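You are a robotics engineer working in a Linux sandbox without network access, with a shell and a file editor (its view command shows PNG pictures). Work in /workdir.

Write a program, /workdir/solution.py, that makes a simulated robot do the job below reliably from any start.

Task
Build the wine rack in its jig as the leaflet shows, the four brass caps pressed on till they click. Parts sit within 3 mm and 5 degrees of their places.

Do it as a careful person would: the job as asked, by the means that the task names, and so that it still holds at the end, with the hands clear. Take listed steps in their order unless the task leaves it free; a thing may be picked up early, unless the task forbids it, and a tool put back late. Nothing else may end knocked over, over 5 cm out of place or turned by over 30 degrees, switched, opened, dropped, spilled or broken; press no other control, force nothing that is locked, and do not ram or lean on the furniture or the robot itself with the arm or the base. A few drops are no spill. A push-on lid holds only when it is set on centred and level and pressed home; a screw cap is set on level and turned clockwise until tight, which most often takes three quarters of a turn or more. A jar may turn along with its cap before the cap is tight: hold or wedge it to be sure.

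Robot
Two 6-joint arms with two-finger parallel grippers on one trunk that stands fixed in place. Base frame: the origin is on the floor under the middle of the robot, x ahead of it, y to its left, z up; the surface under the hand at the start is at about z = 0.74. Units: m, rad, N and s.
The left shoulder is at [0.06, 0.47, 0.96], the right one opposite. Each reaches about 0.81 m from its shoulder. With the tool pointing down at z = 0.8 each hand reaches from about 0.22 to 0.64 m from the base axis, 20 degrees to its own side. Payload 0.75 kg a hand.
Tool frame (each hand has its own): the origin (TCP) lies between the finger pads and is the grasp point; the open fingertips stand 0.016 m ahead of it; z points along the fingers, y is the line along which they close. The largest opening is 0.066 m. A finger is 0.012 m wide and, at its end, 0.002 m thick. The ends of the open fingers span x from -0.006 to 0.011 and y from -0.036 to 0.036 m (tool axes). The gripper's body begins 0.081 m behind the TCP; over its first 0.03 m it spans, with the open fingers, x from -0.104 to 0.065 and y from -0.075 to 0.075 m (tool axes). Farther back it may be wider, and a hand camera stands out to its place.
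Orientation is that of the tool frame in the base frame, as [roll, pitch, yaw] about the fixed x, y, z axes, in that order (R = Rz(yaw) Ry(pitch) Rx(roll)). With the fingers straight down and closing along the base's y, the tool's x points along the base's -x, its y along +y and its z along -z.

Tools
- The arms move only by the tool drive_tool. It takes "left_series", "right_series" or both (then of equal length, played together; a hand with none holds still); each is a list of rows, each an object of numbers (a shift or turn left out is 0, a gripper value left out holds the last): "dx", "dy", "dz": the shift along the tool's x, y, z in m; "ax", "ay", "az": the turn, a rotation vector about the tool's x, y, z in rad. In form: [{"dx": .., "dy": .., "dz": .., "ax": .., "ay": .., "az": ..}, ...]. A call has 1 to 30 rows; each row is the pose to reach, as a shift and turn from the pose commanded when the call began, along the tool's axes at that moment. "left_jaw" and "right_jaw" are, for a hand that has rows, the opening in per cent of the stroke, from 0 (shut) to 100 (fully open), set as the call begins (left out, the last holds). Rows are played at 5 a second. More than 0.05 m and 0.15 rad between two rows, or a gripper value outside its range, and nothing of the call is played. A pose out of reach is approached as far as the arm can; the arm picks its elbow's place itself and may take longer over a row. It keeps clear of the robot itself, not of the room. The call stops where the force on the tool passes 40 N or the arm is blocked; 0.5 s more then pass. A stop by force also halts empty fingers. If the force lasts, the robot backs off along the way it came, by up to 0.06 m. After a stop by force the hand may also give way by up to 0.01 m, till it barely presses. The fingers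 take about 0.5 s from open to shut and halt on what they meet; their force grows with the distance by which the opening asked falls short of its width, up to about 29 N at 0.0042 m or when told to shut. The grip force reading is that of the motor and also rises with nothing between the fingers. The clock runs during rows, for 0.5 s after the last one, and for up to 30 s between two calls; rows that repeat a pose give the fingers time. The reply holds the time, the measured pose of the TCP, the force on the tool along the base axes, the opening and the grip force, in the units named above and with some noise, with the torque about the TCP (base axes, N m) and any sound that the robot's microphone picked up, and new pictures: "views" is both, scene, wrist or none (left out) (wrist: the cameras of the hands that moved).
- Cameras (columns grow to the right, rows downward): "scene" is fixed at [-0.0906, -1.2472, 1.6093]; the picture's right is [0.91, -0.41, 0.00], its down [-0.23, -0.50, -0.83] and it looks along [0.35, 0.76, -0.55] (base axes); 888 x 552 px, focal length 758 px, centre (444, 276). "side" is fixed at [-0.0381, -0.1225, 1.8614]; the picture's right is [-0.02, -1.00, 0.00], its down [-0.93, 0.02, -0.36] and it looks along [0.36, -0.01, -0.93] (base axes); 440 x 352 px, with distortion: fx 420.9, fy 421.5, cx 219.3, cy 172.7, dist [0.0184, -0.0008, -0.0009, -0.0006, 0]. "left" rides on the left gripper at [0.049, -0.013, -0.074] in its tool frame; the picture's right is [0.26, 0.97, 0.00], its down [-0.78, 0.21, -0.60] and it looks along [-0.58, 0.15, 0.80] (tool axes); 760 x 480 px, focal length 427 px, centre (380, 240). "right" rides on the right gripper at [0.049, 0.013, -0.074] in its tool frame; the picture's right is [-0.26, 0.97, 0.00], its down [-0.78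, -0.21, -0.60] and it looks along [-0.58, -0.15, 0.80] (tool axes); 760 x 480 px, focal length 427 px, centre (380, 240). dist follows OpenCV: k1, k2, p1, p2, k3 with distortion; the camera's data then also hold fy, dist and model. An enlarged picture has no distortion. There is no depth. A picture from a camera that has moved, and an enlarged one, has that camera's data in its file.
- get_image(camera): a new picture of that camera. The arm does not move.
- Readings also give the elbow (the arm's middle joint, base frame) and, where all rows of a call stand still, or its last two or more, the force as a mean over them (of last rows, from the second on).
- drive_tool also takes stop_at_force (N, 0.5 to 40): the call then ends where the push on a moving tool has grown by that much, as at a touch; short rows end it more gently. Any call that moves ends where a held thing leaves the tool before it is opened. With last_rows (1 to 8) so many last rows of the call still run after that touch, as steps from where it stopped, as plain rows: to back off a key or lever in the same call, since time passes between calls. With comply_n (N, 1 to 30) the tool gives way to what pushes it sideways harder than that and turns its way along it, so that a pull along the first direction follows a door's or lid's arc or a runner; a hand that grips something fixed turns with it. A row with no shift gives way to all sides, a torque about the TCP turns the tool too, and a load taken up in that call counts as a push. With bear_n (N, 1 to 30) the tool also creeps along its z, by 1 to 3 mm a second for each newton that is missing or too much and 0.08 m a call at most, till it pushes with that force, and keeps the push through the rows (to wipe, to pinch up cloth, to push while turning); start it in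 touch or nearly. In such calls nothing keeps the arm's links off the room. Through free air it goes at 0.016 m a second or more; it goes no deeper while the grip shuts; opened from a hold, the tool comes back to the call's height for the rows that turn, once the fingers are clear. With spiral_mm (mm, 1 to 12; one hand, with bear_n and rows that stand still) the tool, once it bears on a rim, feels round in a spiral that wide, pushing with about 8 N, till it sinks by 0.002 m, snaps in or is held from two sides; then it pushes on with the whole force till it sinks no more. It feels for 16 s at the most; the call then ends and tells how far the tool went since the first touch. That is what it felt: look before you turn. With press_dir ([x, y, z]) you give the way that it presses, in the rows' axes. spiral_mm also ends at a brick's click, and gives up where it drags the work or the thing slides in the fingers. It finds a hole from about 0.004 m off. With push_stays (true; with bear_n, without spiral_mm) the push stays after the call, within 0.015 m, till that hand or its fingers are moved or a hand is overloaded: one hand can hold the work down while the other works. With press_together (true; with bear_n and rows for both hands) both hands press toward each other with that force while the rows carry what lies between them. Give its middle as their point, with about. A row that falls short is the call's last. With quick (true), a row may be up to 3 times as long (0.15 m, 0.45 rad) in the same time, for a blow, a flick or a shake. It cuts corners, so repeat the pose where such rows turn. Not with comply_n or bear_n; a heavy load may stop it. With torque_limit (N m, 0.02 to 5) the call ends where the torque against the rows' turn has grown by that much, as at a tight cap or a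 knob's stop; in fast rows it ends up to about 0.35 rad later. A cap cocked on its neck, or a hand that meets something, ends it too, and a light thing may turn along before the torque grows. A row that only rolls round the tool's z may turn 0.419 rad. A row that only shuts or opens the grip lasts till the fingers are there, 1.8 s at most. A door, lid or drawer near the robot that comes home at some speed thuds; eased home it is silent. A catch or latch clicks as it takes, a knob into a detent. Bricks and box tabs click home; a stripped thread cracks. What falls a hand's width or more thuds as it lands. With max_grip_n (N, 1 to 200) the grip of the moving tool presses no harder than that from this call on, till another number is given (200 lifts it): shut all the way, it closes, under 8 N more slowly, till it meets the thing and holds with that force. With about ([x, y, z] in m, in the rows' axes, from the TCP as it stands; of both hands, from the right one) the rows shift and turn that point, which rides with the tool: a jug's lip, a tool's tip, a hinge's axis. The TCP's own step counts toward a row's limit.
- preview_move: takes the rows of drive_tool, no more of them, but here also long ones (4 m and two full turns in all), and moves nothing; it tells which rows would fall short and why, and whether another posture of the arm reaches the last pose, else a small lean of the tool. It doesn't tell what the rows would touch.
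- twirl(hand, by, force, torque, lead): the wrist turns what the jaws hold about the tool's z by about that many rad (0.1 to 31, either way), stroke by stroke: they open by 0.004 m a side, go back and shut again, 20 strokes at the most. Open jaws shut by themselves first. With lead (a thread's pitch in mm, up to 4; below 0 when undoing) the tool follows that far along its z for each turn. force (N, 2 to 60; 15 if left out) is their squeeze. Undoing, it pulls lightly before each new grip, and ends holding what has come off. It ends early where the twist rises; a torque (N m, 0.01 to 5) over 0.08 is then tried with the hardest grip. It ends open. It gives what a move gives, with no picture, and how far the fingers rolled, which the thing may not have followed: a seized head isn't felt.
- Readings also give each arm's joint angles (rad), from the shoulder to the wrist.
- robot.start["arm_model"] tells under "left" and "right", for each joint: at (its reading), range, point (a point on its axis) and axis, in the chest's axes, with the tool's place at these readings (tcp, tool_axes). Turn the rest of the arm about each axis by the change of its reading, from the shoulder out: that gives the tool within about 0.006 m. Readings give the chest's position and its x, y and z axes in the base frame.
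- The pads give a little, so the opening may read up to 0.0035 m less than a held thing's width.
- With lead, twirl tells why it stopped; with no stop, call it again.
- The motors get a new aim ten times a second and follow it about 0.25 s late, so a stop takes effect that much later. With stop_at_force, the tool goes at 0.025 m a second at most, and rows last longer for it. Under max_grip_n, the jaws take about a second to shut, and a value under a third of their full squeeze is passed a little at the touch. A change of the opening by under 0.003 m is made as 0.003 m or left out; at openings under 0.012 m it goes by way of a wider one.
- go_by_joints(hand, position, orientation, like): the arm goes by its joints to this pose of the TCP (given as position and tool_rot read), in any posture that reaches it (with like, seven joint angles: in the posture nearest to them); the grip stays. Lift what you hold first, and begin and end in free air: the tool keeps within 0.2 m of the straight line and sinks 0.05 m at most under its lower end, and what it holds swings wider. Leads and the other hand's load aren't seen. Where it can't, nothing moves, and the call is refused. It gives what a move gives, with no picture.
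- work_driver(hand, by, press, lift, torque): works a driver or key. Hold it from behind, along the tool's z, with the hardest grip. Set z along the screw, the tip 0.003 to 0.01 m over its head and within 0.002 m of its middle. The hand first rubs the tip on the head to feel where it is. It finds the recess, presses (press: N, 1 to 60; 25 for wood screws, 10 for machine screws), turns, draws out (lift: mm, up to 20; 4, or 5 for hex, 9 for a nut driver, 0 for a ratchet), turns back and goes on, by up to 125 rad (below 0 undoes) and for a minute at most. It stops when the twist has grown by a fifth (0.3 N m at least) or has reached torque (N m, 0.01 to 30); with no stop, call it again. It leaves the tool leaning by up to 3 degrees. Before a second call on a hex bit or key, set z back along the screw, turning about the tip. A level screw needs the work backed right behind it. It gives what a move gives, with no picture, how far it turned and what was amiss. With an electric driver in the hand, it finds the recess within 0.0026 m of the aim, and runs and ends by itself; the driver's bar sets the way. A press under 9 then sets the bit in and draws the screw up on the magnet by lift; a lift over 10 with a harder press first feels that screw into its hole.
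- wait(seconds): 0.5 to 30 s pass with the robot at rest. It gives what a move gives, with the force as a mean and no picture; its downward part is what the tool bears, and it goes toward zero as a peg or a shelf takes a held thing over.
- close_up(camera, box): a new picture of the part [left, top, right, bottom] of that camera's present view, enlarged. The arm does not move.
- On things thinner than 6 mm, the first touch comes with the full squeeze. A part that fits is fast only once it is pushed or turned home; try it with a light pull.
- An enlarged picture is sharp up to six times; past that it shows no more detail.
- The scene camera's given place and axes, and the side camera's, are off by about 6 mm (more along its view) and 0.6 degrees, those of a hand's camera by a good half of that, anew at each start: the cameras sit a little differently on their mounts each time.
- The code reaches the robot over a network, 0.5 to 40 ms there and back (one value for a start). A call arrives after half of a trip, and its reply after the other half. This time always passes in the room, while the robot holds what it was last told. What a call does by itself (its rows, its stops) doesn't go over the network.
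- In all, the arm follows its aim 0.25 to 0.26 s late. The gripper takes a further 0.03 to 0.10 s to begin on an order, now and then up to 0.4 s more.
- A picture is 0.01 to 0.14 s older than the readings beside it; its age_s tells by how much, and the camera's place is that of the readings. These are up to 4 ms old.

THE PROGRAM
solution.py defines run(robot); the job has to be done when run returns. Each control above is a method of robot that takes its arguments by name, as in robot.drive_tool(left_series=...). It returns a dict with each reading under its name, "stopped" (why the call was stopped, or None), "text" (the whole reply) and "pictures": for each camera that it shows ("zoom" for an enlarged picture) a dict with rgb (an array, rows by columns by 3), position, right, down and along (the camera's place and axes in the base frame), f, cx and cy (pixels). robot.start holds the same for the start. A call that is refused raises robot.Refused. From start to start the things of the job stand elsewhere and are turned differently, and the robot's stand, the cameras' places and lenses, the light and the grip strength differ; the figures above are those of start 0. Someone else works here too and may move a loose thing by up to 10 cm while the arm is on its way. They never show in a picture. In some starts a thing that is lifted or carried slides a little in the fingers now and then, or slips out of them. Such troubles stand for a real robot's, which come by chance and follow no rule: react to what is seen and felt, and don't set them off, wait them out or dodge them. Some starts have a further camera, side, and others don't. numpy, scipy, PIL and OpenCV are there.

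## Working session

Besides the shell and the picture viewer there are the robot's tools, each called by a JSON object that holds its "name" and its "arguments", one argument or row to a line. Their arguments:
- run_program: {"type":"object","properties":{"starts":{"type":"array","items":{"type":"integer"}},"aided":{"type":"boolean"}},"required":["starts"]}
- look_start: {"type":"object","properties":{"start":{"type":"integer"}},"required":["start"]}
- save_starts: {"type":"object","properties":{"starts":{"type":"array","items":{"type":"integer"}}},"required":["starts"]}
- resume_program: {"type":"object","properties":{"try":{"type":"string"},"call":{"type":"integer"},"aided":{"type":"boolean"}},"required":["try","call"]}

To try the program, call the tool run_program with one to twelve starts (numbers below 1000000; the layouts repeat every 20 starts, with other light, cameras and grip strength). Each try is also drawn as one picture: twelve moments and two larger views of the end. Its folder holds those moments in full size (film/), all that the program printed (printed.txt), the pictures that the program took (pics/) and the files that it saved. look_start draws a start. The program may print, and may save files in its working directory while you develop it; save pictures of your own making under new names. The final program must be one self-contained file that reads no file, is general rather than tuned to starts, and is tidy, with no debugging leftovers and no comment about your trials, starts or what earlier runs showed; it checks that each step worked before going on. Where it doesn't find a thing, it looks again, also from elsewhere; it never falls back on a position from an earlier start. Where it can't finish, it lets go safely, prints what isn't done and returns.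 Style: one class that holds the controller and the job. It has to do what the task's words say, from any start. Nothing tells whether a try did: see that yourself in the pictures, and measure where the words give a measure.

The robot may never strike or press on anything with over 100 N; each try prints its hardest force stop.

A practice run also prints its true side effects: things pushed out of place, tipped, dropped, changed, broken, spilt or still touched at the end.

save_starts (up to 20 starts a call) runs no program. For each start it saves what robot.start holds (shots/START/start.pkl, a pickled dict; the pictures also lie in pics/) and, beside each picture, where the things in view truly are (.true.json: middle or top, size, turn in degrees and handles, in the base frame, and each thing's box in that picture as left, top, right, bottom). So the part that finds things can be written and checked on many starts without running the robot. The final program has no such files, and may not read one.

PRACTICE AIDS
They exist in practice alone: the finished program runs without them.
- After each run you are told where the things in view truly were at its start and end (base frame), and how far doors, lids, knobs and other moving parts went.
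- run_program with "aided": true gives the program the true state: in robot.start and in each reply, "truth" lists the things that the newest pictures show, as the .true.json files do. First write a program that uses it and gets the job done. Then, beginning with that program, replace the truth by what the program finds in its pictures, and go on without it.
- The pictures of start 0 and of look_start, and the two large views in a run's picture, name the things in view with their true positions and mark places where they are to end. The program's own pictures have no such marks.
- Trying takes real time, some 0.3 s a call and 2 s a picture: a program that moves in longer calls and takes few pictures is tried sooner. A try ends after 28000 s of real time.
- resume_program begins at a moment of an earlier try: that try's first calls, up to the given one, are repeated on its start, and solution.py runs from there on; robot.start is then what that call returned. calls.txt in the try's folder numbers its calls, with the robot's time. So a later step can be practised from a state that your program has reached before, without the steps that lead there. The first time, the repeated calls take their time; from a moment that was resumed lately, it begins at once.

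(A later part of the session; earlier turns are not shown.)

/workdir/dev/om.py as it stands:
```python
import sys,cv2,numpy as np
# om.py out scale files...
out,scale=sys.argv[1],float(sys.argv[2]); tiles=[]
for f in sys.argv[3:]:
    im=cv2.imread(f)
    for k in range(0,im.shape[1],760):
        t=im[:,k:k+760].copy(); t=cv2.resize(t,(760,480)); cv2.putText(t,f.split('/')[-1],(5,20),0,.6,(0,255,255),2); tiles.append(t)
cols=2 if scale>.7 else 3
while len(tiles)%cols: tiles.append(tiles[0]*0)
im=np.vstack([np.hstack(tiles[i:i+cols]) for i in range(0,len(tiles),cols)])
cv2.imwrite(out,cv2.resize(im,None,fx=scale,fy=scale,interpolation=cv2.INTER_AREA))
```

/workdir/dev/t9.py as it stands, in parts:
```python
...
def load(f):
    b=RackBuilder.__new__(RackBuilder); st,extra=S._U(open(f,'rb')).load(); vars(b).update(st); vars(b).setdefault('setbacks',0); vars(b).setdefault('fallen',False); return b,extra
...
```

```bash
cd /workdir/dev; cat src/d_job.py src/e_control.py
```

```text
# ---------------------------------------------------------------- the leaflet's steps and the ways to hold a part

def seat(kind, x, y, z, yaw, depth):
    """A part's place in the rack, and how deep the part goes into what lies below it."""
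    return Record(kind=kind, pose=shift(x * MM, y * MM, z * MM) @ turn(2, yaw * DEG), depth=depth * MM)


def layer(bottom, rail_depth, cross_depth):
    z, half = bottom + BAR_HEIGHT / 2, BAR_HEIGHT / 2
    return [seat('rail', PITCH, 0, z, 90, rail_depth), seat('rail', -PITCH, 0, z, 90, rail_depth),
            seat('cross', 0, PITCH, z, 0, cross_depth), seat('cross', 0, -PITCH, z, 0, cross_depth),
            seat('middle', 0, 0, z, 0, half), seat('key', 0, 0, z, 90, half)]


def corners(kind, z, depth):
    return [seat(kind, x * PITCH, y * PITCH, z, 0, depth) for x in (-1, 1) for y in (-1, 1)]


UPPER_LAYER = BAR_HEIGHT + POST_LENGTH
PROUD = 2  # How far a cap stands up till it is pressed.
SEATS = (layer(0, 6, BAR_HEIGHT / 2) + corners('post', BAR_HEIGHT, LOWER_TENON)
         + layer(UPPER_LAYER, UPPER_TENON, UPPER_TENON - BAR_HEIGHT / 2)
         + corners('cap', UPPER_LAYER + BAR_HEIGHT + PROUD, UPPER_TENON - BAR_HEIGHT - PROUD))
PAD = shift(4.75 * MM, 0, 11 * MM)
FINGERTIP = np.array([[-.3, 0, 16], [9.8, 0, 16]]) * MM


def grip_pose(kind, along, height, tilt, roll=0):
    """The jaws in a part's frame, the fingertips' lowest corner at a height over its underside."""
    low = SHAPES[kind].lo[2] + 5 * MM * (abs(np.sin(tilt)) + np.cos(tilt)) + 14 * MM * abs(np.sin(roll))
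    return shift(along, 0, low + height) @ turn(0, roll) @ turn(1, np.pi + tilt) @ inverse(PAD)


def lifted(kind, jaws):
    """Where the jaws go on taking a part: back the way they came with a cap, straight up with the others."""
    return jaws @ shift(z=-40 * MM) if kind == 'cap' else shift(z=35 * MM) @ jaws


def laid(shape, attitude):
    """The pose in which a shape that is turned so touches the table, its middle over the origin."""
    corners = carry(attitude, box(shape.lo, shape.hi))
    return shift(*-corners.mean(0)[:2], TABLE_Z - corners[:, 2].min()) @ attitude


def make_handling(kind):
    """How a kind of part is held (poses of the jaws in its frame, with costs), its symmetries and how it may lie."""
    if kind == 'post':
        places, steepest = [(0, z, (z - 60) / 200) for z in (60, 75, 90, 104)], 66
        attitudes = turn(1, np.array([90, -90]) * DEG)
    elif kind == 'cap':
        places, steepest, attitudes = [(0, 2, 0)], 48, [shift()]
    else:
        places, steepest = [(s * x, 3, (x / 100) ** 2) for x in (20, 36, 52, 68) for s in (-1, 1)], 42
        attitudes = turn(0, np.arange(4) * 90 * DEG)
    tilts = np.arange(-steepest, steepest + 1, 6) * DEG
    grips = np.array([grip_pose(kind, x * MM, z * MM, tilt) for x, z, _ in places for tilt in tilts])
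    costs = np.array([cost + .5 * (tilt - .1) ** 2 for _, _, cost in places for tilt in tilts])
    shape = SHAPES[kind]
    points, radii = hand_balls(shape.hi[1] - shape.lo[1] + 10 * MM)
    fits = clearance(carry(grips, points), radii, [body(kind, shift())]) > 1.5 * MM
    middle, size = (shape.hi + shape.lo) / 2, (shape.hi - shape.lo)[::-1 if kind == 'post' else 1]
    return Record(kind=kind, grips=grips[fits], costs=costs[fits], width=size[1], opening=size[1] + 10 * MM,
                  turns=turn(2, np.arange(0, 360, 180 if kind in BARS else 15) * DEG),
                  back=(70 if kind == 'post' else 45) * MM, middle=middle, size=size,
                  rests=np.array([laid(shape, attitude) for attitude in attitudes]))


HANDLING = {each.kind: make_handling(each.kind) for each in SEATS[:7] + SEATS[-1:]}
# How unsure a part's pose in the jaws is: on being taken, from look to look, and once it has slid.
TAKEN, CREEP = spread((2, .4, 2), (.5, 1.5, .5)), spread((.7, .15, .7), (.1, .5, .1))
SLIDE = spread((4, .1, 4), (.1, 4, .1))
MOUNTED = spread(4, .3)
SEATED = spread((.8, .8, .3), .3)
YAWS = np.arange(0, 180, 3) * DEG
SURE = .35
DETOUR = 1.2
CARD_LEAN, TIPPING = 25 * DEG, 55 * DEG
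# Places on the left to survey the table from (eye x, y, z and target x, y); the right arm mirrors them.
STATIONS = ((-.15, .11, .33, -.12, .03), (-.19, .3, .33, -.17, .29), (-.13, .38, .36, -.1, .42),
            (-.08, .28, .38, -.04, .28), (.03, .37, .36, .09, .42), (.04, .3, .36, .12, .3), (.1, .14, .34, .17, .1))
MOST_SETBACKS, MOST_MOVES = 8, 70


# ---------------------------------------------------------------- the controller and the job

class RackBuilder:
    def __init__(self, robot):
        self.robot = robot
        self.rng = np.random.default_rng(0)
        self.jig = body('jig', shift())
        self.holder = None
        self.fixtures, self.loose, self.built = [], [], []
        self.seats, self.handy, self.lost = {}, set(), []
        self.clicked, self.fallen, self.setbacks = False, False, 0
        self.ground = np.zeros(MAP_GRID.shape[:2], bool)
        self.table = Frame(shift(z=TABLE_Z), shape=blocks_shape(((-1000, -1000, -200), (1000, 1000, 0))))
        self.keep_out = [Frame(shift(), shape=blocks_shape(((-200, -700, 0), (450, 700, 150))))]
        self.arms = [self.make_arm(name) for name in ('left', 'right')]
        self.read(robot.start)

    # ------------------------------------------------------------ the arms

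    def make_arm(self, name):
        """An arm's record. Its hand is the frame that the camera is fixed in, its jaws are the true tool frame."""
        start = self.robot.start
        shoulder = np.add(start['chest position'], start['arm_model'][name]['point'][1])
        hand = Frame(shift())
        jaws = Frame(shift(), MOUNTED, parent=hand)
        picture = start['pictures'][name]
        camera = Frame(inverse(self.reading(start, name)) @ camera_pose(picture), parent=hand)
        return Record(name=name, shoulder=shift(*shoulder), stand=shift(*shoulder - [.44, 0, .74 - TABLE_Z]),
                      errors=np.zeros(24), cov=np.diag(ARM_ERRORS ** 2), leads=np.zeros((2, 6)),
                      q=np.zeros(6), angles=None, aim=None, width=0, tint=None, held=None,
                      hand=hand, jaws=jaws, camera=camera, lens=lens_of(picture, camera),
                      grip=Frame(shift(), parent=jaws),
                      fingers=[Frame(shift(), None, finger_shape(side), jaws) for side in (-1, 1)],
                      palm=Frame(shift(), None, blocks_shape(*PALM), jaws),
                      forearm=Frame(shift(), shape=blocks_shape(((-330, -30, -30), (30, 30, 30)))),
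                      upper_arm=Frame(shift(), shape=blocks_shape(((-30, -35, 0), (60, 35, 330)))),
                      base=Frame(shift(), shape=blocks_shape(((-300, -550, -400), (115, 550, -127)),
                                                             ((-70, -70, -127), (70, 70, 30)))))

    @staticmethod
    def reading(reply, name):
        R = Rotation.from_euler('xyz', reply[name + '_tool_rot']).as_matrix()
        return pose_of(reply[name + '_position'], R)

    def other(self, arm):
        return self.arms[arm is self.arms[0]]

    def read(self, reply):
        self.clicked |= any(word in (reply.get('heard') or '') for word in ('snap', 'click'))
        for arm in self.arms:
            arm.width, arm.angles = reply[arm.name + '_width'], list(reply[arm.name + '_joint angles'])
            self.set_joints(arm, self.reading(reply, arm.name))

    def set_joints(self, arm, read_pose):
        q = posture(inverse(arm.shoulder) @ read_pose, .6057)[0]
        kept = np.r_[np.ones(18), np.full(6, np.exp(-.05 - np.abs(q - arm.q).sum() / .4))]
        arm.errors *= kept
        arm.cov = arm.cov * np.outer(kept, kept) + np.diag((1 - kept ** 2) * ARM_ERRORS ** 2)
        arm.q = q
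        self.pose_arm(arm)

    def pose_arm(self, arm):
        """Brings the arm's frames into line with its joints and with what is known of its errors."""
        frames, J = self.true_links(arm, arm.q), error_jacobian(arm.q + arm.errors[:6])
        arm.upper_arm.pose, arm.forearm.pose, arm.hand.pose = frames[1], frames[3], frames[6]
        arm.hand.cov = J @ arm.cov @ J.T
        arm.base.pose = arm.stand @ step_pose(arm.errors[6:12])
        for finger, side in zip(arm.fingers, (-1, 1)):
            finger.pose = shift(y=side * arm.width / 2)

    @staticmethod
    def true_links(arm, q):
        frames = [arm.stand @ step_pose(arm.errors[6:12]) @ T for T in links(q + arm.errors[:6])]
        return frames[:6] + [frames[6] @ step_pose(arm.errors[12:18] + arm.errors[18:])]

    def jaws_at(self, arm, q):
        return self.true_links(arm, q)[6] @ arm.jaws.pose

    @staticmethod
    def joints_for(arm, jaws):
        """The joint readings that put the jaws at these poses, and by how much the arm falls short."""
        tool = step_pose(arm.errors[12:18] + arm.errors[18:]) @ arm.jaws.pose
        q, short = posture(inverse(arm.base.pose) @ jaws @ inverse(tool))
        return q - arm.errors[:6], short

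    def learn(self, arm, expected, cov):
        """Takes a hand pose found in pictures into the estimate of the arm's errors."""
        gain = arm.cov @ error_jacobian(arm.q + arm.errors[:6]).T @ np.linalg.inv(arm.hand.cov)
        arm.errors += gain @ pose_step(inverse(expected) @ arm.hand.pose)
        arm.cov -= gain @ (arm.hand.cov - cov) @ gain.T
        self.pose_arm(arm)

    def sync(self, arm):
        """Makes the robot's command one that holds the arm where it is."""
        aim, arm.leads = arm.q + leads(arm.q).mean(0), np.zeros((2, 6))
        T = arm.shoulder @ links(aim)[6]
        try:
            self.read(self.robot.go_by_joints(hand=arm.name, position=T[:3, 3].tolist(), like=arm.angles,
                                              orientation=Rotation.from_matrix(T[:3, :3]).as_euler('xyz').tolist()))
        except self.robot.Refused:
            aim = arm.q if arm.aim is None else arm.aim
        arm.aim = aim

    def play(self, arm, aims, **options):
        """Commands these joint angles one after the other; gives the last reply."""
        if arm.aim is None:
            self.sync(arm)
        rows = [arm.aim]
        for aim in aims:
            step = pose_step(inverse(links(rows[-1])[6]) @ links(aim)[6])
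            count = int(max(np.linalg.norm(step[:3]) / .045, np.linalg.norm(step[3:]) / .135)) + 1
            rows += list(np.linspace(rows[-1], aim, count + 1)[1:])
        for first in range(1, len(rows), 20):
            poses = inverse(links(arm.aim)[6]) @ links(rows[first:first + 20])[6]
            series = [dict(zip(('dx', 'dy', 'dz', 'ax', 'ay', 'az'), pose_step(T).tolist())) for T in poses]
            reply = self.robot.drive_tool(**{arm.name + '_series': series}, **options)
            self.read(reply)
            arm.aim = None if reply['stopped'] else rows[first:first + 20][-1]
            if reply['stopped']:
                break
        return reply

    def drive(self, arm, path, learning=False, **options):
        """Leads the joints through the path, each commanded ahead by its friction, and lets them rest there."""
        q, side, aims = arm.q, np.full(6, -1), []
        for goal in path:
            moves = np.abs(goal - q) > 6e-4
            side, q = np.where(moves, goal > q, side), np.where(moves, goal, q)
            lead = leads(q) + arm.leads
            aims.append(q + np.where(side < 0, lead.mean(0), lead[side, np.arange(6)]))
        reply = self.play(arm, aims + [aims[-1], q + lead.mean(0)], **options)
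        if learning and not reply['stopped']:
            for joint in np.flatnonzero(side >= 0):
                lead[side[joint], joint] += .5 * np.clip(q - arm.q, -.01, .01)[joint]
            arm.leads = np.clip(np.sort(lead, 0) - leads(q), -.02, .02)
        return reply

    def set_jaws(self, arm, width):
        self.play(arm, [arm.q if arm.aim is None else arm.aim] * 3, **{arm.name + '_jaw': percent(width)})

    def line(self, arm, goal, gap=.01, start=None):
        """The path that takes the jaws straight to a pose."""
        now = world(arm.jaws) if start is None else start
        step = pose_step(inverse(now) @ goal)
        count = int(max(np.linalg.norm(step[:3]) / gap, np.linalg.norm(step[3:]) / (4 * gap))) + 1
        return self.joints_for(arm, np.array([now @ step_pose(step * k / count) for k in range(1, count + 1)]))[0]

    def miss(self, arm, goal):
        """How far the fingertips, or the held part's marks, are from where this pose of the jaws puts them."""
        points = np.array([[0, 0, .016]])
        if arm.held:
            points = carry(arm.grip.pose @ arm.held.pose, arm.held.shape.marks)
        return carry(goal, points) - carry(world(arm.jaws), points)

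    def settle(self, arm, goal, within=.5 * MM, tries=5):
        """Goes straight to a pose and corrects till it is there; tells whether it is."""
        for _ in range(tries):
            if self.drive(arm, self.line(arm, goal), learning=True)['stopped']:
                return False
            if np.linalg.norm(self.miss(arm, goal) * [1, 1, .6], axis=1).max() < within:
                return True
        return np.linalg.norm(self.miss(arm, goal), axis=1).max() < 4 * within

    # ------------------------------------------------------------ keeping clear

    def things(self):
        return self.fixtures + self.built + self.loose + [arm.held for arm in self.arms if arm.held]

    @staticmethod
    def parts_of(arm):
        return arm.fingers + [arm.palm, arm.forearm, arm.upper_arm]

    def obstacles(self):
        return [self.table] + self.fixtures + self.built + self.loose + self.keep_out + [arm.base for arm in self.arms]

    def room(self, arm, q, width, obstacles, load=None, enough=.02):
        """For each posture, the least distance of the hand, the forearm and a load from the obstacles."""
        points, radii = hand_balls(width)
        if load is not None:
            cover = np.concatenate([skin(box(*limits), .016) for limits in load.shape.boxes])
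            points = np.r_[points, carry(arm.grip.pose @ load.pose, cover)]
            radii = np.r_[radii, np.zeros(len(cover))]
        frames = self.true_links(arm, q)
        forearm = carry(frames[3], np.outer(np.linspace(-FOREARM, 0, 9), [1, 0, 0]))
        return clearance(np.concatenate([carry(frames[6] @ arm.jaws.pose, points), forearm], 1),
                         np.r_[radii, np.full(9, .042)], obstacles, enough)

    def ways(self, arm, goal):
        """Paths of the joints to a posture that go up, across and down: plain ones first, then with side steps."""
        ends = self.jaws_at(arm, np.array([arm.q, goal]))
        ways = [(np.zeros((2, 3)), extra) for extra in (0, .03, .06, .1, .15, .2, .26)]
        ways += [(-ends[:, :3, 2] * self.rng.uniform(0, .1, (2, 1)) + self.rng.normal(size=(2, 3)) * [k, k, k / 3],
                  self.rng.uniform(0, .2)) for k in np.linspace(0, .06, 60)]
        for sidesteps, extra in ways:
            aside = [shift(*step) @ T for step, T in zip(sidesteps, ends)]
            raised = [shift(z=max(T[2, 3] for T in aside) + extra - T[2, 3]) @ T for T in aside]
            stops = self.joints_for(arm, np.array([aside[0], *raised, aside[1]]))[0]
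            stops = [arm.q, *np.clip(stops, JOINT_LO, JOINT_HI), goal]
            path = []
            for a, b in zip(stops, stops[1:]):
                step = pose_step(inverse(links(a)[6]) @ links(b)[6])
                count = max(np.linalg.norm(step[:3]) / .015, np.abs(b - a).max() / .055)
                path += list(np.linspace(a, b, int(count) + 2)[1:]) if count > .2 else []
            yield np.array(path + [goal])

    def route(self, arm, goal, width):
        """A clear path of the joints to a posture, or None. Near its ends it may be as tight as they are."""
        def room(q):
            return np.minimum(self.room(arm, q, width, self.obstacles(), arm.held),
                              self.room(arm, q, width, self.parts_of(self.other(arm)), arm.held, .04) - .02)

        ends = np.array([arm.q, goal])
        at_ends, best, most = np.minimum(room(ends), 0) - 4 * MM, None, 0
        for attempt, path in enumerate(self.ways(arm, goal)):
            apart = (self.jaws_at(arm, path)[:, None] - self.jaws_at(arm, ends)) * [.04, .04, .04, 1]
            wanted, has = (at_ends + .2 * np.linalg.norm(apart, axis=(2, 3))).min(1), room(path)
            if (has > np.minimum(wanted, .012)).all():
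                return path
            tightest = has[wanted > 0].min(initial=.012)
            if (has > np.minimum(wanted, .003)).all() and tightest > most:
                best, most = path, tightest
            if attempt > 20 and most > .004:
                break
        return best

    def follow(self, arm, path, **options):
        """Drives along a route, going on after a stop if the hand is as it was; tells whether it came to the end."""
        for _ in range(3):
            if not self.drive(arm, np.r_[path[:1], path[2:-2:2], path[-2:]], **options)['stopped']:
                self.sync(arm)
                off = pose_step(inverse(links(arm.q)[6]) @ links(path[-1])[6])
                return np.linalg.norm(off[:3]) < .025 and np.linalg.norm(off[3:]) < .12
            if arm.held and not self.grips(arm, arm.held):
                break
            path = path[np.abs(path - arm.q).sum(1).argmin():]
        return False

    def travel(self, arm, postures, width=None):
        """Takes the arm to the first posture, the other arm making way for them all; tells whether it got there."""
        other, opening = self.other(arm), width or arm.width
        for last in (False, True):
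            clear = self.room(arm, np.array(postures), opening, self.parts_of(other), arm.held, .04).min() > .025
            path = self.route(arm, postures[0], opening) if clear else None
            if path is not None:
                return self.follow(arm, path, **{arm.name + '_jaw': percent(width)} if width else {})
            if last or other.held or not self.make_way(other):
                return False

    def make_way(self, arm):
        """Folds the arm away on its own side; tells whether it moved there."""
        rest = np.array([.15 if arm.name == 'right' else -.15, -.45, 2.1, 0, 1.3, np.clip(arm.q[5], -1.5, 1.5)])
        path = self.route(arm, rest, arm.width) if np.abs(arm.q - rest).max() > .1 else None
        return path is not None and self.follow(arm, path)

    # ------------------------------------------------------------ looking

    def picture(self, arm, focus=None, zoom=1):
        """A view from a hand's camera, enlarged about a pixel if one is given."""
        if zoom == 1:
            picture = self.robot.get_image(camera=arm.name)['pictures'][arm.name]
        else:
            half = arm.lens.size / zoom / 2
            middle = np.clip(focus, half, arm.lens.size - half)
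            corners = np.r_[middle - half, middle + half].round().astype(int).tolist()
            picture = self.robot.close_up(camera=arm.name, box=corners)['pictures']['zoom']
        rgb = picture['rgb'].astype(np.float32)
        if arm.tint is None:
            arm.tint = table_tone(rgb)
        chance = materials(cv2.resize(rgb, None, fx=.5, fy=.5, interpolation=cv2.INTER_AREA), arm.tint)
        return Record(rgb=rgb, chance=chance, tint=arm.tint, arm=arm, **vars(lens_of(picture, arm.camera)),
                      blinds=arm.fingers + self.parts_of(self.other(arm)))

    @staticmethod
    def freeze(view):
        """The view as it is now, no longer following the arms."""
        return Record(**{**vars(view), 'camera': Frame(world(view.camera)),
                         'blinds': [Frame(world(part), shape=part.shape) for part in view.blinds]})

    def viewpoints(self, arm, eyes, target, raised=12 * DEG):
        """Clear postures in which the camera looks at the target from one of the eyes, the handiest first."""
        along = unit(target - np.asarray(eyes))
        right = unit(np.cross(along, [0, 1, .01]))
        sights = np.array([pose_of(eye, np.c_[r, np.cross(a, r), a]) for eye, r, a in zip(eyes, right, along)])
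        cameras = sights[:, None] @ turn(2, np.arange(18) * 20 * DEG) @ turn(0, -raised)
        q, short = self.joints_for(arm, cameras @ inverse(arm.camera.pose) @ arm.jaws.pose)
        cost = strain(q) + .05 * np.abs(q - arm.q).sum(-1) + np.where(short > 0, np.inf, 0)
        use = np.argsort(cost, 1)[:, :3]
        q, cost = np.take_along_axis(q, use[..., None], 1).reshape(-1, 6), np.take_along_axis(cost, use, 1).ravel()
        q = q[np.argsort(cost)[:np.isfinite(cost).sum()]]
        return q[self.room(arm, q, STROKE, self.obstacles(), enough=.03) > .025] if len(q) else q

    def look_from(self, arm, eye, target):
        """A view of the target from about the eye, or None if the arm can't get there."""
        toward = unit((arm.base.pose[:3, 3] - eye) * [1, 1, 0])
        for back in np.arange(0, .2, .04):
            for q in self.viewpoints(arm, [eye + back * toward], target)[:2]:
                if self.travel(arm, [q], STROKE):
                    return self.picture(arm)
        return None

    def observe(self, views, part=None, thorough=False):
        """Fits the hands and the known things to the views and learns from it; tells whether they and the part show."""
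        things, hands = self.things(), [view.arm.hand for view in views]
        moves = {thing: thing.parent or thing for thing in things if thing not in self.fixtures}
        free = hands + list(moves.values())
        before = [frame.pose for frame in free]
        prior = [self.seats.get(frame, frame).pose for frame in free]
        still = [thing for thing in things if thing is not part and thing.parent is None]
        mover, best = moves.get(part, Frame(shift())), None
        cov = mover.cov
        for attempt in range(4):
            for view, hand in zip(views, hands):
                for _ in range(2 if attempt > 1 or np.trace(hand.cov[:3, :3]) > (3 * MM) ** 2 else 0):
                    search(view, still, things, [hand], self.rng)
            if part and attempt:
                mover.cov = cov + attempt ** 2 * (SLIDE if part.parent else lying(part.pose, 4, 2))
                search(views[attempt % len(views) - 1], [part], things, [mover], self.rng, 600)
            result = fit(views, things, things, free, prior, (14, 8, 5, 3))
            result.poses, result.total = [frame.pose for frame in free], result.found.sum()
            steps = [pose_step(inverse(pose) @ hand.pose) for pose, hand in zip(before, hands)]
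            likely = all(step @ np.linalg.solve(hand.cov + spread(2, .4), step) < 60 for step, hand in zip(steps, hands))
            if likely and result.support > .4 and result.total > (1.02 * best.total if best else 0 if part else 30):
                best = result if not part or self.shows(views, part, result) else best
            mover.cov = cov
            for frame, pose in zip(free, before):
                frame.pose = pose
            if best and attempt >= thorough:
                break
        if best is None:
            return False
        for frame, pose in zip(free, best.poses):
            frame.pose = pose
        for view, pose in zip(views, before):
            self.learn(view.arm, pose, best.cov[view.arm.hand])
        for (thing, mover), found in zip(moves.items(), best.found.sum(0)[len(self.fixtures):]):
            if thing not in self.built and found > 10:
                mover.cov = best.cov[mover] + (CREEP if thing.parent else lying(thing.pose, 1, .4))
        return True

    def shows(self, views, part, result):
        k = self.things().index(part)
        due, found = result.due[:, k].sum(), result.found[:, k].sum()
        colour = max(filled(views, part, self.things()), .7 if part.parent else .55)
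        return found > 8 and (found / due * colour ** .5 > SURE or result.crisp[:, k].sum() > .68 * due)

    def locate_jaws(self, view):
        """Finds the fingers in their own camera's view: where they were, unless a fresh search suits it better."""
        jaws, fingers, tries = view.arm.jaws, view.arm.fingers, []
        known = jaws.pose, jaws.cov
        for fresh in (False, True, True):
            jaws.pose, jaws.cov = prior, _ = (shift(), MOUNTED) if fresh else known
            if fresh:
                search(view, fingers, [], [jaws], self.rng)
            result = fit([view], fingers, [], [jaws], [prior], (10, 6, 4))
            tries.append((result.support - .04 * fresh, jaws.pose, result.cov[jaws] + spread(.2, .03)))
        support, *found = max(tries, key=lambda row: row[0])
        jaws.pose, jaws.cov = found if support > .35 else known
```

```bash
cd /workdir/runs/023_start36; sed -n 156,192p dbg.txt; ls | grep -E '^o05[6-9]|^o06[0-4]'; cd /workdir/dev; python3 om.py m1.png 1 ../runs/023_start36/o0567.jpg ../runs/023_start36/o0576.jpg 2>&1 | tail -2; cat /workdir/dev/src/f_survey.py
```

```text
564 997   obs True l 0.3mm 0.05d r 0.2mm 0.11d part [-0.0,-0.2,-1.0] [0.2, 0.0, 0.0]  [sup 0.66 part 181,233/278 fill 0.71] 1.0s
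564 997  release True [0.7,0.6,0.8]
564 997 PLAN 10 rail left cost 0.8 tilt 36 roll 0 at [52.0,0.0,1.0] from [-99.9,309.2,0.4] to [104.0,0.0,132.0] 1.1s
567 1004   obs True l 0.2mm 0.09d part [-0.0,-0.3,0.3] [0.0, 0.0, -0.0]  [sup 0.70 part 125,159/181 fill 0.94] 0.2s
568 1006   settle True 1 [[0.5,0.3,-0.1],[0.5,0.3,-0.1]]
572 1011   settle False 4 [[-1.8,-3.2,-3.8],[-1.8,-3.2,-3.8]]
573 1013  take False width 29.4
573 1013 PLAN 10 rail left cost 0.8 tilt 36 roll 0 at [52.0,0.0,1.0] from [-99.5,309.2,0.7] to [104.0,0.0,132.0] 0.9s
576 1017   obs True l 0.2mm 0.11d part [0.2,0.1,0.0] [-0.2, 0.1, -0.1]  [sup 0.69 part 163,234/246 fill 0.93] 0.2s
577 1019   settle True 1 [[-0.9,-0.3,-0.5],[-0.9,-0.3,-0.5]]
581 1024   settle False 4 [[-2.6,-0.7,-4.0],[-2.6,-0.7,-4.0]]
582 1026  take False width 29.4
588 1038   obs True l 0.4mm 0.07d  0.5s
591 1043   obs True l 0.2mm 0.03d  0.3s
594 1047   obs True l 0.1mm 0.01d  0.2s
597 1050   obs True l 0.1mm 0.02d  0.3s
600 1054   obs True l 0.1mm 0.04d  0.2s
603 1058   obs True l 0.1mm 0.03d  0.2s
606 1062   obs True l 0.3mm 0.06d  0.3s
611 1072   obs True r 0.5mm 0.06d  0.4s
614 1076   obs True r 0.3mm 0.13d  0.1s
617 1080   obs True r 0.1mm 0.05d  0.1s
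620 1084   obs True r 0.1mm 0.07d  0.1s
623 1087   obs True r 0.1mm 0.02d  0.1s
626 1091   obs True r 0.1mm 0.13d  0.2s
629 1095   obs True r 0.2mm 0.10d  0.5s
629 1095 survey [] []
629 1095 PLAN 10 rail left cost 0.8 tilt 36 roll 0 at [36.0,0.0,1.0] from [-100.0,308.6,0.6] to [104.0,0.0,132.0] 1.2s
632 1102   obs True l 0.2mm 0.02d part [0.7,-0.1,0.3] [-0.0, 0.0, -0.0]  [sup 0.72 part 155,202/213 fill 0.94] 0.2s
633 1105   settle True 1 [[-1.3,0.0,-0.9],[-1.3,0.0,-0.9]]
636 1109   settle True 3 [[-0.2,0.0,-0.1],[-0.2,0.0,-0.1]]
639 1112   obs True l 0.3mm 0.03d part [0.4,0.0,0.2] [0.3, -0.4, 0.2]  [sup 0.69 part 79,106/124 fill 0.91] 0.4s
639 1112  take True width 18.9
645 1129  watcher True [-191.1,-83.8,120.8] 0.3s
647 1129   obs True l 0.4mm 0.11d r 0.4mm 0.11d part [-0.3,0.0,0.0] [0.0, 0.3, -0.3]  [sup 0.63 part 251,395/460 fill 0.70] 0.7s
648 1131   settle True 1 [[0.5,-0.0,-1.0],[0.4,-0.0,-1.0]]
650 1131   obs True l 0.2mm 0.05d r 0.1mm 0.03d part [0.0,-0.0,-0.0] [-0.0, -0.0, -0.0]  [sup 0.62 part 246,395/467 fill 0.64] 0.5s
o0560.jpg
o0564.jpg
o0567.jpg
o0576.jpg
o0588.jpg
o0591.jpg
o0594.jpg
o0597.jpg
o0600.jpg
o0603.jpg
o0606.jpg
o0611.jpg
o0614.jpg
o0617.jpg
o0620.jpg
o0623.jpg
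o0626.jpg
o0629.jpg
o0632.jpg
o0639.jpg
o0647.jpg
    # ------------------------------------------------------------ finding things

    def find_jig(self):
        """Finds the jig, makes it the world's origin and locates both hands by it."""
        for x, y in ((-.1, .17), (-.02, .13), (-.14, .26)):
            views = [self.look_from(arm, np.array([x, side * y, .42]), np.array([x + .1, side * .06, 0]))
                     for arm, side in zip(self.arms, (1, -1))]
            views = [view for view in views if view]
            for view in views:
                self.locate_jaws(view)
            for view in views:
                chance = table_map([view], [], 0)
                for _, pose in oblongs(chance[..., PLY], chance[..., TABLE], *BOARD[:2], YAWS[:30] - 45 * DEG, 1):
                    self.fixtures = [self.jig]
                    self.move_origin(pose)
                    if self.observe([view]):
                        return [self.observe([other]) for other in views if other is not view]
                    self.move_origin(inverse(pose))
                    self.fixtures = []
        raise RuntimeError('the jig is not to be seen')

    def move_origin(self, pose):
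        self.keep_out[0].pose = inverse(pose) @ self.keep_out[0].pose
        for arm in self.arms:
            arm.stand = inverse(pose) @ arm.stand
            self.pose_arm(arm)

    def look_round(self, arm, stations):
        """Views of the table from the stations (eye x, y, z and target x, y) that the arm gets to."""
        views = []
        for station in stations:
            view = self.look_from(arm, np.array(station[:3]), np.r_[station[3:], 0])
            if view:
                self.locate_jaws(view)
                self.observe([view])
                views.append(self.freeze(view))
        return views

    def tour(self):
        """Views of the whole table, from slightly different places each time."""
        views = []
        for arm, side in zip(self.arms, (1, -1)):
            self.make_way(self.other(arm))
            jitter = self.rng.uniform(-.03, .03, 5) * bool(self.fixtures[1:] or self.setbacks)
            views += self.look_round(arm, np.multiply(STATIONS, [1, side, 1, 1, side]) + jitter)
        return views

    def match(self, views, things, scenery):
        """Fits a guessed thing, and those that ride on it, to the views; tells how well they show there."""
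        thing, scenery = things[0], scenery + things
        shown = [len(samples(view, things, scenery, 14).point) for view in views]
        best = [views[k] for k in np.argsort(shown)[::-1][:3] if shown[k] > .2 * max(shown)]
        if not best:
            return 0
        guess = thing.pose
        search(best[0], things, scenery, [thing], self.rng, 400)
        result = fit(best, things, scenery, [thing], [guess], (8, 5, 3, 3))
        thing.cov = result.cov[thing] + lying(thing.pose, 1.5, .5)
        notches = notches_agree(views, thing, scenery) if thing.kind in BARS else 0
        return result.support * np.mean([filled(best, each, scenery) for each in things]) ** .5 * (1 + notches / 2)

    def find_posts(self, views):
        """Finds the holder with the posts in it."""
        chance, tries = table_map(views, self.things(), TABLE_Z + HOLDER[2] * MM), []
        wood = chance[..., PLY] + chance[..., BEECH] + chance[..., OAK] / 2
        for _, spot in oblongs(wood, chance[..., TABLE], *HOLDER[1::-1], YAWS, 4):
            pose = shift(z=TABLE_Z + HOLDER[2] * MM) @ spot @ turn(2, 90 * DEG)
            holder = body('holder', pose, lying(pose, 10, 3))
            things = [holder] + [body('post', shift(y=y * MM), parent=holder) for y in HOLDER_HOLES]
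            tries.append((self.match(views, things, self.things()), things))
        score, things = max(tries, key=lambda row: row[0], default=(0, None))
        if score > SURE:
            self.holder = things[0]
            self.fixtures.append(self.holder)
            self.loose += [body('post', world(post), spread((1, 1, .3), (.4, .4, .01))) for post in things[1:]]

    def find_walls(self, views):
        """Keeps the arms off the leaflet and the other cards, which lean back from the far side of the table."""
        chance = table_map(views, self.things(), TABLE_Z)
        self.ground = cv2.morphologyEx(np.uint8(chance[..., TABLE] > .5), cv2.MORPH_CLOSE, np.ones((17, 17))) > 0
        self.ground[:, [0, -1]] = False
        card = (cv2.blur(chance[..., CARD], (3, 2)) > .6) & (MAP_GRID[..., 0] > BOARD[0] / 2 * MM)
        strips = card.reshape(len(card), -1, 5).any(2)
        feet = np.where(strips.any(0), MAP_GRID[strips.argmax(0), 0, 0] - 8 * MM, MAP_GRID[-1, 0, 0])
        feet = np.floor(np.minimum(feet, np.median(feet)) / .005) * .005
        firsts = np.flatnonzero(np.diff(feet, prepend=0))
        self.keep_out = [Frame(shift(feet[a], MAP_GRID[0, 5 * a, 1], TABLE_Z) @ turn(1, CARD_LEAN),
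                               shape=blocks_shape(((0, 0, 0), (200, 20 * (b - a), 400))))
                         for a, b in zip(firsts, [*firsts[1:], len(feet)])]

    def lacking(self, kind):
        return sum(each.kind == kind for each in SEATS) - sum(thing.kind == kind for thing in self.things())

    def forget_gone(self, views):
        """Forgets the loose parts whose places the views show bare."""
        for part in list(self.loose):
            chances = colours_at(views, part, self.things())
            if len(chances) > 12 and chances.mean() < .2:
                self.loose.remove(part)
                self.handy.discard(part.kind)

    def accept(self, score, part):
        """Takes a guessed part for real if it shows, is lacking and has room; tells whether it did."""
        if score > SURE and self.lacking(part.kind) > 0 and self.apart(part):
            self.loose.append(part)
        return part in self.loose

    def find_parts(self, views, kinds):
        """Looks on the table for lacking parts of kinds that look alike; notes the places that are in doubt."""
        handling, tries = HANDLING[kinds[0]], []
        length, width, height = handling.size / MM
        length = POST_LENGTH if 'post' in kinds else length
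        rests = handling.rests if self.fallen or 'post' in kinds else handling.rests[:1]
        chance = table_map(views, self.things() + self.keep_out, TABLE_Z + .7 * height * MM)
        unseen = ~chance.any(-1)
        inside, around = chance[..., SHAPES[kinds[0]].material] + .12 * unseen, chance[..., TABLE] + unseen
        for score, spot in oblongs(inside, around, length, width, YAWS if length > width else [0],
                                   sum(map(self.lacking, kinds)) + 3):
            guesses = [body(kind, pose, lying(pose, 10, 2)) for kind in kinds for pose in spot @ rests]
            tries.append((*max([(self.match(views, [guess], self.things()), guess) for guess in guesses],
                               key=lambda row: row[0]), score > .3 and self.on_ground(spot[:3, 3])))
        doubts = [part for score, part, hint in sorted(tries, key=lambda row: -row[0])
                  if not self.accept(score, part) and hint]
        self.lost += doubts[:sum(map(self.lacking, kinds))]

    def on_ground(self, points):
        cells = np.clip((points[..., :2] - MAP_GRID[0, 0]) // MAP_CELL, 0, np.array(self.ground.shape) - 1).astype(int)
        return self.ground[cells[..., 0], cells[..., 1]]

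    def apart(self, part):
        """Whether nearly all of a part's body is free of the other known things."""
        points, others = carry(world(part), part.shape.filling), [each for each in self.things() if each is not part]
        return np.mean(clearance(points[:, None], np.zeros(1), others) < -2 * MM) < .1

    def survey(self, views, guesses=()):
        """Brings the known parts into line with the views, trying the guesses, the next seat and the holder first."""
        if self.holder is None:
            self.find_posts(views)
        if not self.ground.any():
            self.find_walls(views)
        self.forget_gone(views)
        due = SEATS[len(self.built)]
        places = [(due.kind, due.pose)] * bool(self.built) + [('post', pose) for pose in self.sockets()]
        for part in [*guesses, *[body(kind, pose, spread(2, 1)) for kind, pose in places]]:
            if self.lacking(part.kind) > 0:
                self.accept(self.match(views, [part], self.things()) * (not self.on_table(part)), part)
        for kinds in (('rail', 'cross'), ('middle', 'key'), ('cap',), ('post',)):
            if sum(map(self.lacking, kinds)) > 0:
                self.find_parts(views, kinds)

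    def look_about(self, place):
        """Views of the surroundings of a place from the nearer arm."""
        arm = min(self.arms, key=lambda each: np.linalg.norm(each.base.pose[:3, 3] - place))
        self.make_way(self.other(arm))
        return self.look_round(arm, [(place[0] + x, place[1] + 1.2 * y, .36, place[0], place[1] + y)
                                     for x, y in ((-.1, -.09), (-.02, 0), (-.1, .09))])

    def seek(self, everywhere):
        """Looks for the parts that aren't known: about where they may be, and once all over the table."""
        views, toured = [], False
        for _ in range(4):
            guesses, self.lost = self.lost, []
            lacking = any(self.lacking(kind) > 0 for kind in HANDLING)
            if not toured and (everywhere or lacking and not guesses):
                views, toured = views + self.tour(), True
            elif not (lacking and guesses):
                break
            for guess in guesses:
                views += self.look_about(guess.pose[:3, 3])
            self.survey(views, list(filter(self.astray, guesses)))
```

```bash
cd /workdir/dev; python3 - <<'E'
import pickle,numpy as np
A=pickle.load(open('../runs/023_start36/all.pkl','rb'))
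for n,name,w,k,r,c in A:
    if 565<=n<=582 or 632<=n<=637:
        print(n,name,np.round(r['left_position'],4),np.round(r['left_tool_rot'],3),np.round(r['left_contact_force'],1),np.round(r['left_joint angles'],3), r['left_elbow'], r.get('stopped'))
print([r['text'] for n,name,w,k,r,c in A if n==572][0])
E
cat src/d_arms.py
```

```text
565 drive_tool [0.3729 0.4071 0.7864] [-3.119 -0.635 -1.796] [-5.2 -0.8 -2.9] [-0.159  0.452  0.     2.147  0.759  0.948  0.611] [0.242, 0.4991, 1.2041] None
566 go_by_joints [0.3731 0.4071 0.7865] [-3.119 -0.635 -1.796] [-5.1 -1.  -2.1] [-0.159  0.452  0.     2.147  0.759  0.948  0.611] [0.242, 0.4991, 1.2041] None
# ---------------------------------------------------------------- arm kinematics

UPPER_ARM, FOREARM, HAND = np.array([.05955, 0, .3]), .3, .2
JOINT_AXES = (2, 1, 1, 0, 1, 0)
REACH, STROKE = .6, .066
JOINT_LO, JOINT_HI = np.array([-2.9, -1.3, .3, -2.2, .2, -2.9]), np.array([2.9, 1.19, 2.75, 2.2, 2.05, 2.9])
# What the soft joints lose to weight and to friction (rad), as a constant and for each kg m that they bear.
SAG = np.array([[0, -4.6, -5, -.9, .2, .4], [0, -18.3, -6.2, -83, -53, 0]]) * 1e-3
FRICTION = np.array([[2.2, 10.1, 7.7, 3.1, 3.3, 3.6], [0, 11.2, 0, 0, 0, 0]]) * 1e-3
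STIFFNESS = np.array([200, 280, 340, 60, 110, 60])
# Deviations of what an arm's readings leave out: the joints' zeros, its stand, its tool, and a passing rest.
ARM_ERRORS = np.r_[np.array([1, 1, 1, 2, 2.5, 2.5]) * DEG, np.array([30, 30, 8]) * MM, np.array([.4, .4, 2]) * DEG,
                   [2 * MM] * 3, [1 * DEG] * 3, [.35 * MM] * 3, [.1 * DEG] * 3]


def links(q):
    """The frames of the six joints and of the tool in the shoulder's frame, for one posture or several."""
    q = np.asarray(q)
    offsets = (shift(), shift(), shift(*UPPER_ARM) @ turn(1, -np.pi / 2), shift(FOREARM), shift(), shift())
    frames = [shift()]
    for k, (offset, axis) in enumerate(zip(offsets, JOINT_AXES)):
        frames.append(frames[-1] @ offset @ turn(axis, q[..., k]))
    return frames[1:] + [frames[-1] @ shift(HAND) @ turn(1, np.pi / 2)]


def posture(T, reach=REACH):
    """Joint angles for tool poses in the shoulder's frame, and by how much the wrist falls short of them."""
    wrist = T[..., :3, 3] - HAND * T[..., :3, 2]
    wanted, height = np.hypot(wrist[..., 0], wrist[..., 1]), np.clip(wrist[..., 2], -.5, .5)
    out = np.clip(wanted, .05, np.sqrt(reach ** 2 - height ** 2))
    span, upper, lean = np.hypot(out, height), np.linalg.norm(UPPER_ARM), np.arctan2(out, height)
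    waist = np.arctan2(wrist[..., 1], wrist[..., 0])
    shoulder = (lean - np.arccos((upper ** 2 + span ** 2 - FOREARM ** 2) / (2 * upper * span))
                - np.arctan2(UPPER_ARM[0], UPPER_ARM[2]))
    elbow = lean + np.arccos((FOREARM ** 2 + span ** 2 - upper ** 2) / (2 * FOREARM * span)) - shoulder
    M = turn(1, np.pi / 2 - shoulder - elbow) @ turn(2, -waist) @ T @ turn(1, -np.pi / 2)
    q = np.stack([waist, shoulder, elbow, np.arctan2(M[..., 1, 0], -M[..., 2, 0]),
                  np.arccos(np.clip(M[..., 0, 0], -1, 1)), np.arctan2(M[..., 0, 1], M[..., 0, 2])], -1)
    return q, np.abs(wanted - out)


def rises(frames, point):
    """How fast a point of the arm rises with each joint."""
    return np.array([np.cross(T[:3, axis], point - T[:3, 3])[2] for T, axis in zip(frames, JOINT_AXES)])


def leads(q):
    """How far each joint's command must lie from where it is to go, going down and going up."""
    frames = links(q)
    moment = -(1.3 * rises(frames, frames[2][:3, 3]) * [1, 1, 0, 0, 0, 0] + .6 * rises(frames, frames[4][:3, 3])
               + rises(frames, carry(frames[6], [0, 0, -.11])))
    return SAG[0] + SAG[1] * moment + [[-1], [1]] * (FRICTION[0] + FRICTION[1] * np.abs(moment))


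def error_jacobian(q):
    """How a step of the tool, in its own axes, follows from the arm's errors (see ARM_ERRORS)."""
    *joints, tool = links(q)
    axes = np.array([T[:3, axis] for T, axis in zip(joints, JOINT_AXES)])
    levers = tool[:3, 3] - np.array([T[:3, 3] for T in joints])
    J = np.block([[np.cross(axes, levers).T, np.eye(3), np.cross(np.eye(3), tool[:3, 3]).T],
                  [axes.T, np.zeros((3, 3)), np.eye(3)]])
    return np.c_[np.kron(np.eye(2), tool[:3, :3].T) @ J, np.eye(6), np.eye(6)]


def strain(q):
    """A cost that grows near the joints' limits, a straight elbow and a straight wrist; infinite beyond them."""
    room = np.minimum(q - JOINT_LO, JOINT_HI - q)
    cost = (np.maximum(1 - room / [.3, .3, .7, 1.2, .4, .4], 0) ** 2).sum(-1)
    return np.where((room < 0).any(-1), np.inf, cost)


def percent(width):
    return float(np.clip(width / STROKE * 100, 0, 100))


def hand_balls(width):
    """Balls that cover the hand at an opening, in the tool's axes: centres and radii."""
    tip = np.array([[x, y, z] for s in (0, 1) for t in (0, 1)
                    for x, y, z in (((-16, 18)[s], (6, 22)[t], -34), ((-1.2, 10.3)[s], 3 * t, 13))])
    finger = np.r_[skin(tip, 8), skin(box((-20, 6, -66), (30, 27, -42)), 16)] * MM + [0, width / 2, 0]
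    palm = np.concatenate([skin(box(np.add(lo, 6), np.subtract(hi, 6)), 20) for lo, hi in PALM]) * MM
    finger_radii = np.interp(finger[:, 2], [-.04, 0], [3 * MM, 0])
    return np.r_[finger, finger * [1, -1, 1], palm], np.r_[finger_radii, finger_radii, np.full(len(palm), 12 * MM)]

Traceback (most recent call last):
  File "<stdin>", line 5, in <module>
KeyError: 'left_position'
```

View /workdir/dev/m1.png

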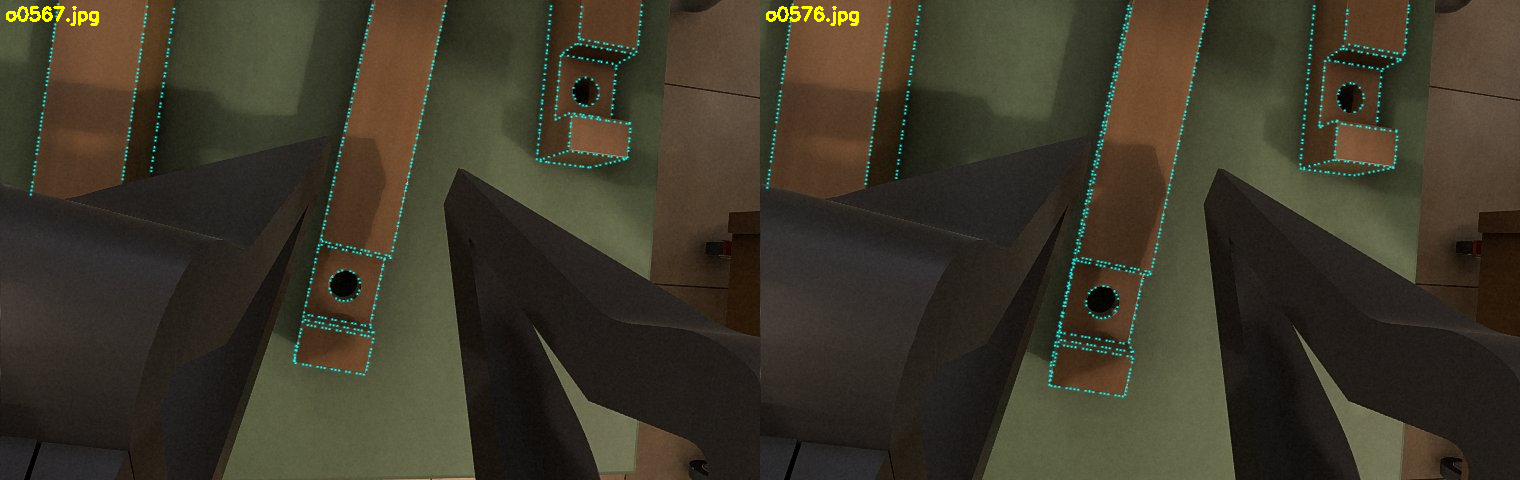

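```bash
cd /workdir/dev; python3 - <<'E'
import pickle,numpy as np
A=pickle.load(open('../runs/023_start36/all.pkl','rb'))
for n,name,w,k,r,c in A:
    if (565<=n<=582 or 632<=n<=637) and 'left_position' in r:
        print(n,name,np.round(r['left_position'],4),np.round(r['left_tool_rot'],3),np.round(r['left_contact_force'],1),np.round(r['left_joint angles'],3), r['left_elbow'], r.get('stopped'))
print([r['text'] for n,name,w,k,r,c in A if n==572][0])
D=pickle.load(open('../runs/023_start36/drives.pkl','rb'))
for d in D:
    if 568<=d[0]<=573: print(d[0],d[3][-1].round(3),d[5].round(3),(d[3][-1]-d[5]).round(3))
E
```

```text
565 drive_tool [0.3729 0.4071 0.7864] [-3.119 -0.635 -1.796] [-5.2 -0.8 -2.9] [-0.159  0.452  0.     2.147  0.759  0.948  0.611] [0.242, 0.4991, 1.2041] None
566 go_by_joints [0.3731 0.4071 0.7865] [-3.119 -0.635 -1.796] [-5.1 -1.  -2.1] [-0.159  0.452  0.     2.147  0.759  0.948  0.611] [0.242, 0.4991, 1.2041] None
568 drive_tool [0.3715 0.3936 0.7679] [-3.112 -0.637 -1.803] [-7.3 -1.4 -0.7] [-0.12   0.503  0.     2.157  0.82   0.89   0.565] [0.255, 0.4939, 1.1941] None
569 drive_tool [0.3712 0.3839 0.7536] [-3.109 -0.641 -1.81 ] [-3.9  9.6 10.9] [-0.094  0.548  0.     2.155  0.867  0.855  0.525] [0.266, 0.49, 1.1849] None
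570 drive_tool [0.3712 0.3839 0.7535] [-3.107 -0.641 -1.81 ] [-6.4  9.4 12.4] [-0.094  0.548  0.     2.155  0.867  0.855  0.525] [0.266, 0.49, 1.1849] None
571 drive_tool [0.3714 0.3838 0.7535] [-3.11  -0.639 -1.803] [-9.9  9.6 15.3] [-0.094  0.546  0.     2.155  0.869  0.853  0.531] [0.266, 0.4891, 1.1849] None
572 drive_tool [0.3717 0.3838 0.7535] [-3.11  -0.637 -1.803] [-11.4  11.5  18.9] [-0.093  0.546  0.     2.155  0.867  0.852  0.534] [0.266, 0.4891, 1.1849] None
573 drive_tool [0.3777 0.4081 0.79  ] [-3.11  -0.63  -1.803] [-5.1  0.2  3.5] [-0.159  0.445  0.     2.135  0.752  0.955  0.621] [0.241, 0.499, 1.205] None
574 drive_tool [0.3722 0.4028 0.7802] [-3.142 -0.639 -1.787] [-3.  -2.3 -5.3] [-0.145  0.475  0.     2.14   0.761  0.942  0.62 ] [0.248, 0.4972, 1.2001] None
575 go_by_joints [0.3726 0.4034 0.7807] [-3.142 -0.639 -1.787] [-6.8 -0.5 -2.2] [-0.147  0.475  0.     2.136  0.759  0.948  0.621] [0.2479, 0.498, 1.2001] None
577 drive_tool [0.3727 0.3944 0.768 ] [-3.11  -0.637 -1.808] [-4.1 -0.4 -1. ] [-0.122  0.504  0.     2.152  0.815  0.894  0.564] [0.2559, 0.494, 1.1941] None
578 drive_tool [0.3716 0.3816 0.754 ] [-3.102 -0.639 -1.812] [-5.6  0.3  3.3] [-0.089  0.545  0.     2.159  0.876  0.85   0.522] [0.265, 0.488, 1.1859] None
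579 drive_tool [0.3722 0.3814 0.7535] [-3.1   -0.639 -1.811] [-4.6  1.4  6. ] [-0.087  0.546  0.     2.159  0.88   0.848  0.522] [0.2661, 0.488, 1.1859] None
580 drive_tool [0.3723 0.3814 0.7534] [-3.102 -0.639 -1.81 ] [-4.9  4.6 10.8] [-0.087  0.546  0.     2.157  0.878  0.848  0.524] [0.2661, 0.488, 1.185] None
581 drive_tool [0.3724 0.3814 0.7534] [-3.101 -0.637 -1.81 ] [-2.6  5.1 13.6] [-0.087  0.546  0.     2.157  0.878  0.848  0.524] [0.2661, 0.488, 1.185] None
582 drive_tool [0.3794 0.4089 0.7904] [-3.096 -0.632 -1.815] [4.6 1.2 1.3] [-0.162  0.447  0.     2.131  0.757  0.955  0.606] [0.2411, 0.5, 1.205] None
633 drive_tool [0.3719 0.3792 0.7729] [-3.112 -0.637 -1.801] [-2.5  0.8 -1.6] [-0.079  0.485  0.     2.164  0.843  0.881  0.592] [0.2518, 0.4852, 1.1979] None
634 drive_tool [0.3699 0.3653 0.7538] [-3.114 -0.636 -1.798] [ 0.8  1.  -3.3] [-0.037  0.541  0.     2.168  0.908  0.829  0.552] [0.265, 0.4781, 1.1871] None
635 drive_tool [0.3702 0.3654 0.7548] [-3.107 -0.637 -1.806] [-0.2 -0.4 -2.5] [-0.038  0.538  0.     2.168  0.909  0.831  0.545] [0.265, 0.4781, 1.1871] None
636 drive_tool [0.3688 0.3658 0.754 ] [-3.114 -0.637 -1.798] [-0.1 -0.1 -2.5] [-0.038  0.539  0.     2.173  0.911  0.827  0.546] [0.265, 0.4781, 1.1871] None
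637 drive_tool [0.3686 0.3661 0.7541] [-3.114 -0.637 -1.8  ] [-0.9  0.2  1.2] [-0.04   0.538  0.     2.173  0.908  0.829  0.546] [0.265, 0.4781, 1.1871] None
time: 1011.4
left_position: [0.3717, 0.3838, 0.7535]
left_tool_rot: [-3.11, -0.637, -1.803]
left_contact_force: [-11.4, 11.5, 18.9]
left_wrist_torque: [0.15, -0.38, 0.35]
left_width: 0.0272
left_grip_force: 0.1
left_joint angles: [-0.093, 0.546, 0.0, 2.155, 0.867, 0.852, 0.534]
left_elbow: [0.266, 0.4891, 1.1849]
right_position: [0.5138, 0.0101, 0.9486]
right_tool_rot: [2.244, -0.033, 2.859]
right_contact_force: [1.9, 1.6, -0.4]
right_wrist_torque: [0.01, 0.05, 0.02]
right_width: 0.0304
right_grip_force: 0.0
right_joint angles: [0.67, 0.702, 0.0, 1.129, 0.819, 0.7, 0.489]
right_elbow: [0.2472, -0.321, 1.151]
left joints allow a turn about the tool's z of: [3.491, -2.443]
chest position: [-0.0005, 0.0, 0.9601]
chest axes: [[1.0, 0.0, 0.0006], [0.0, 1.0, 0.0], [-0.0006, 0.0, 1.0]]
568 [ 0.121  0.504  2.152 -0.812  0.893 -0.574] [ 0.122  0.502  2.158 -0.82   0.89  -0.565] [-0.001  0.002 -0.005  0.007  0.003 -0.008]
569 [ 0.082  0.556  2.157 -0.874  0.844 -0.531] [ 0.094  0.547  2.155 -0.865  0.857 -0.528] [-0.012  0.009  0.003 -0.009 -0.013 -0.003]
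570 [ 0.082  0.556  2.157 -0.874  0.844 -0.531] [ 0.095  0.547  2.156 -0.868  0.855 -0.525] [-0.012  0.009  0.001 -0.006 -0.012 -0.006]
571 [ 0.082  0.556  2.157 -0.874  0.844 -0.531] [ 0.094  0.546  2.157 -0.868  0.853 -0.532] [-0.011  0.01   0.    -0.006 -0.009  0.   ]
572 [ 0.082  0.556  2.157 -0.874  0.844 -0.531] [ 0.093  0.546  2.156 -0.867  0.851 -0.534] [-0.01   0.011  0.001 -0.007 -0.008  0.003]
573 [ 0.168  0.445  2.139 -0.75   0.957 -0.615] [ 0.159  0.445  2.134 -0.751  0.953 -0.622] [ 0.009 -0.     0.005  0.001  0.004  0.007]
```

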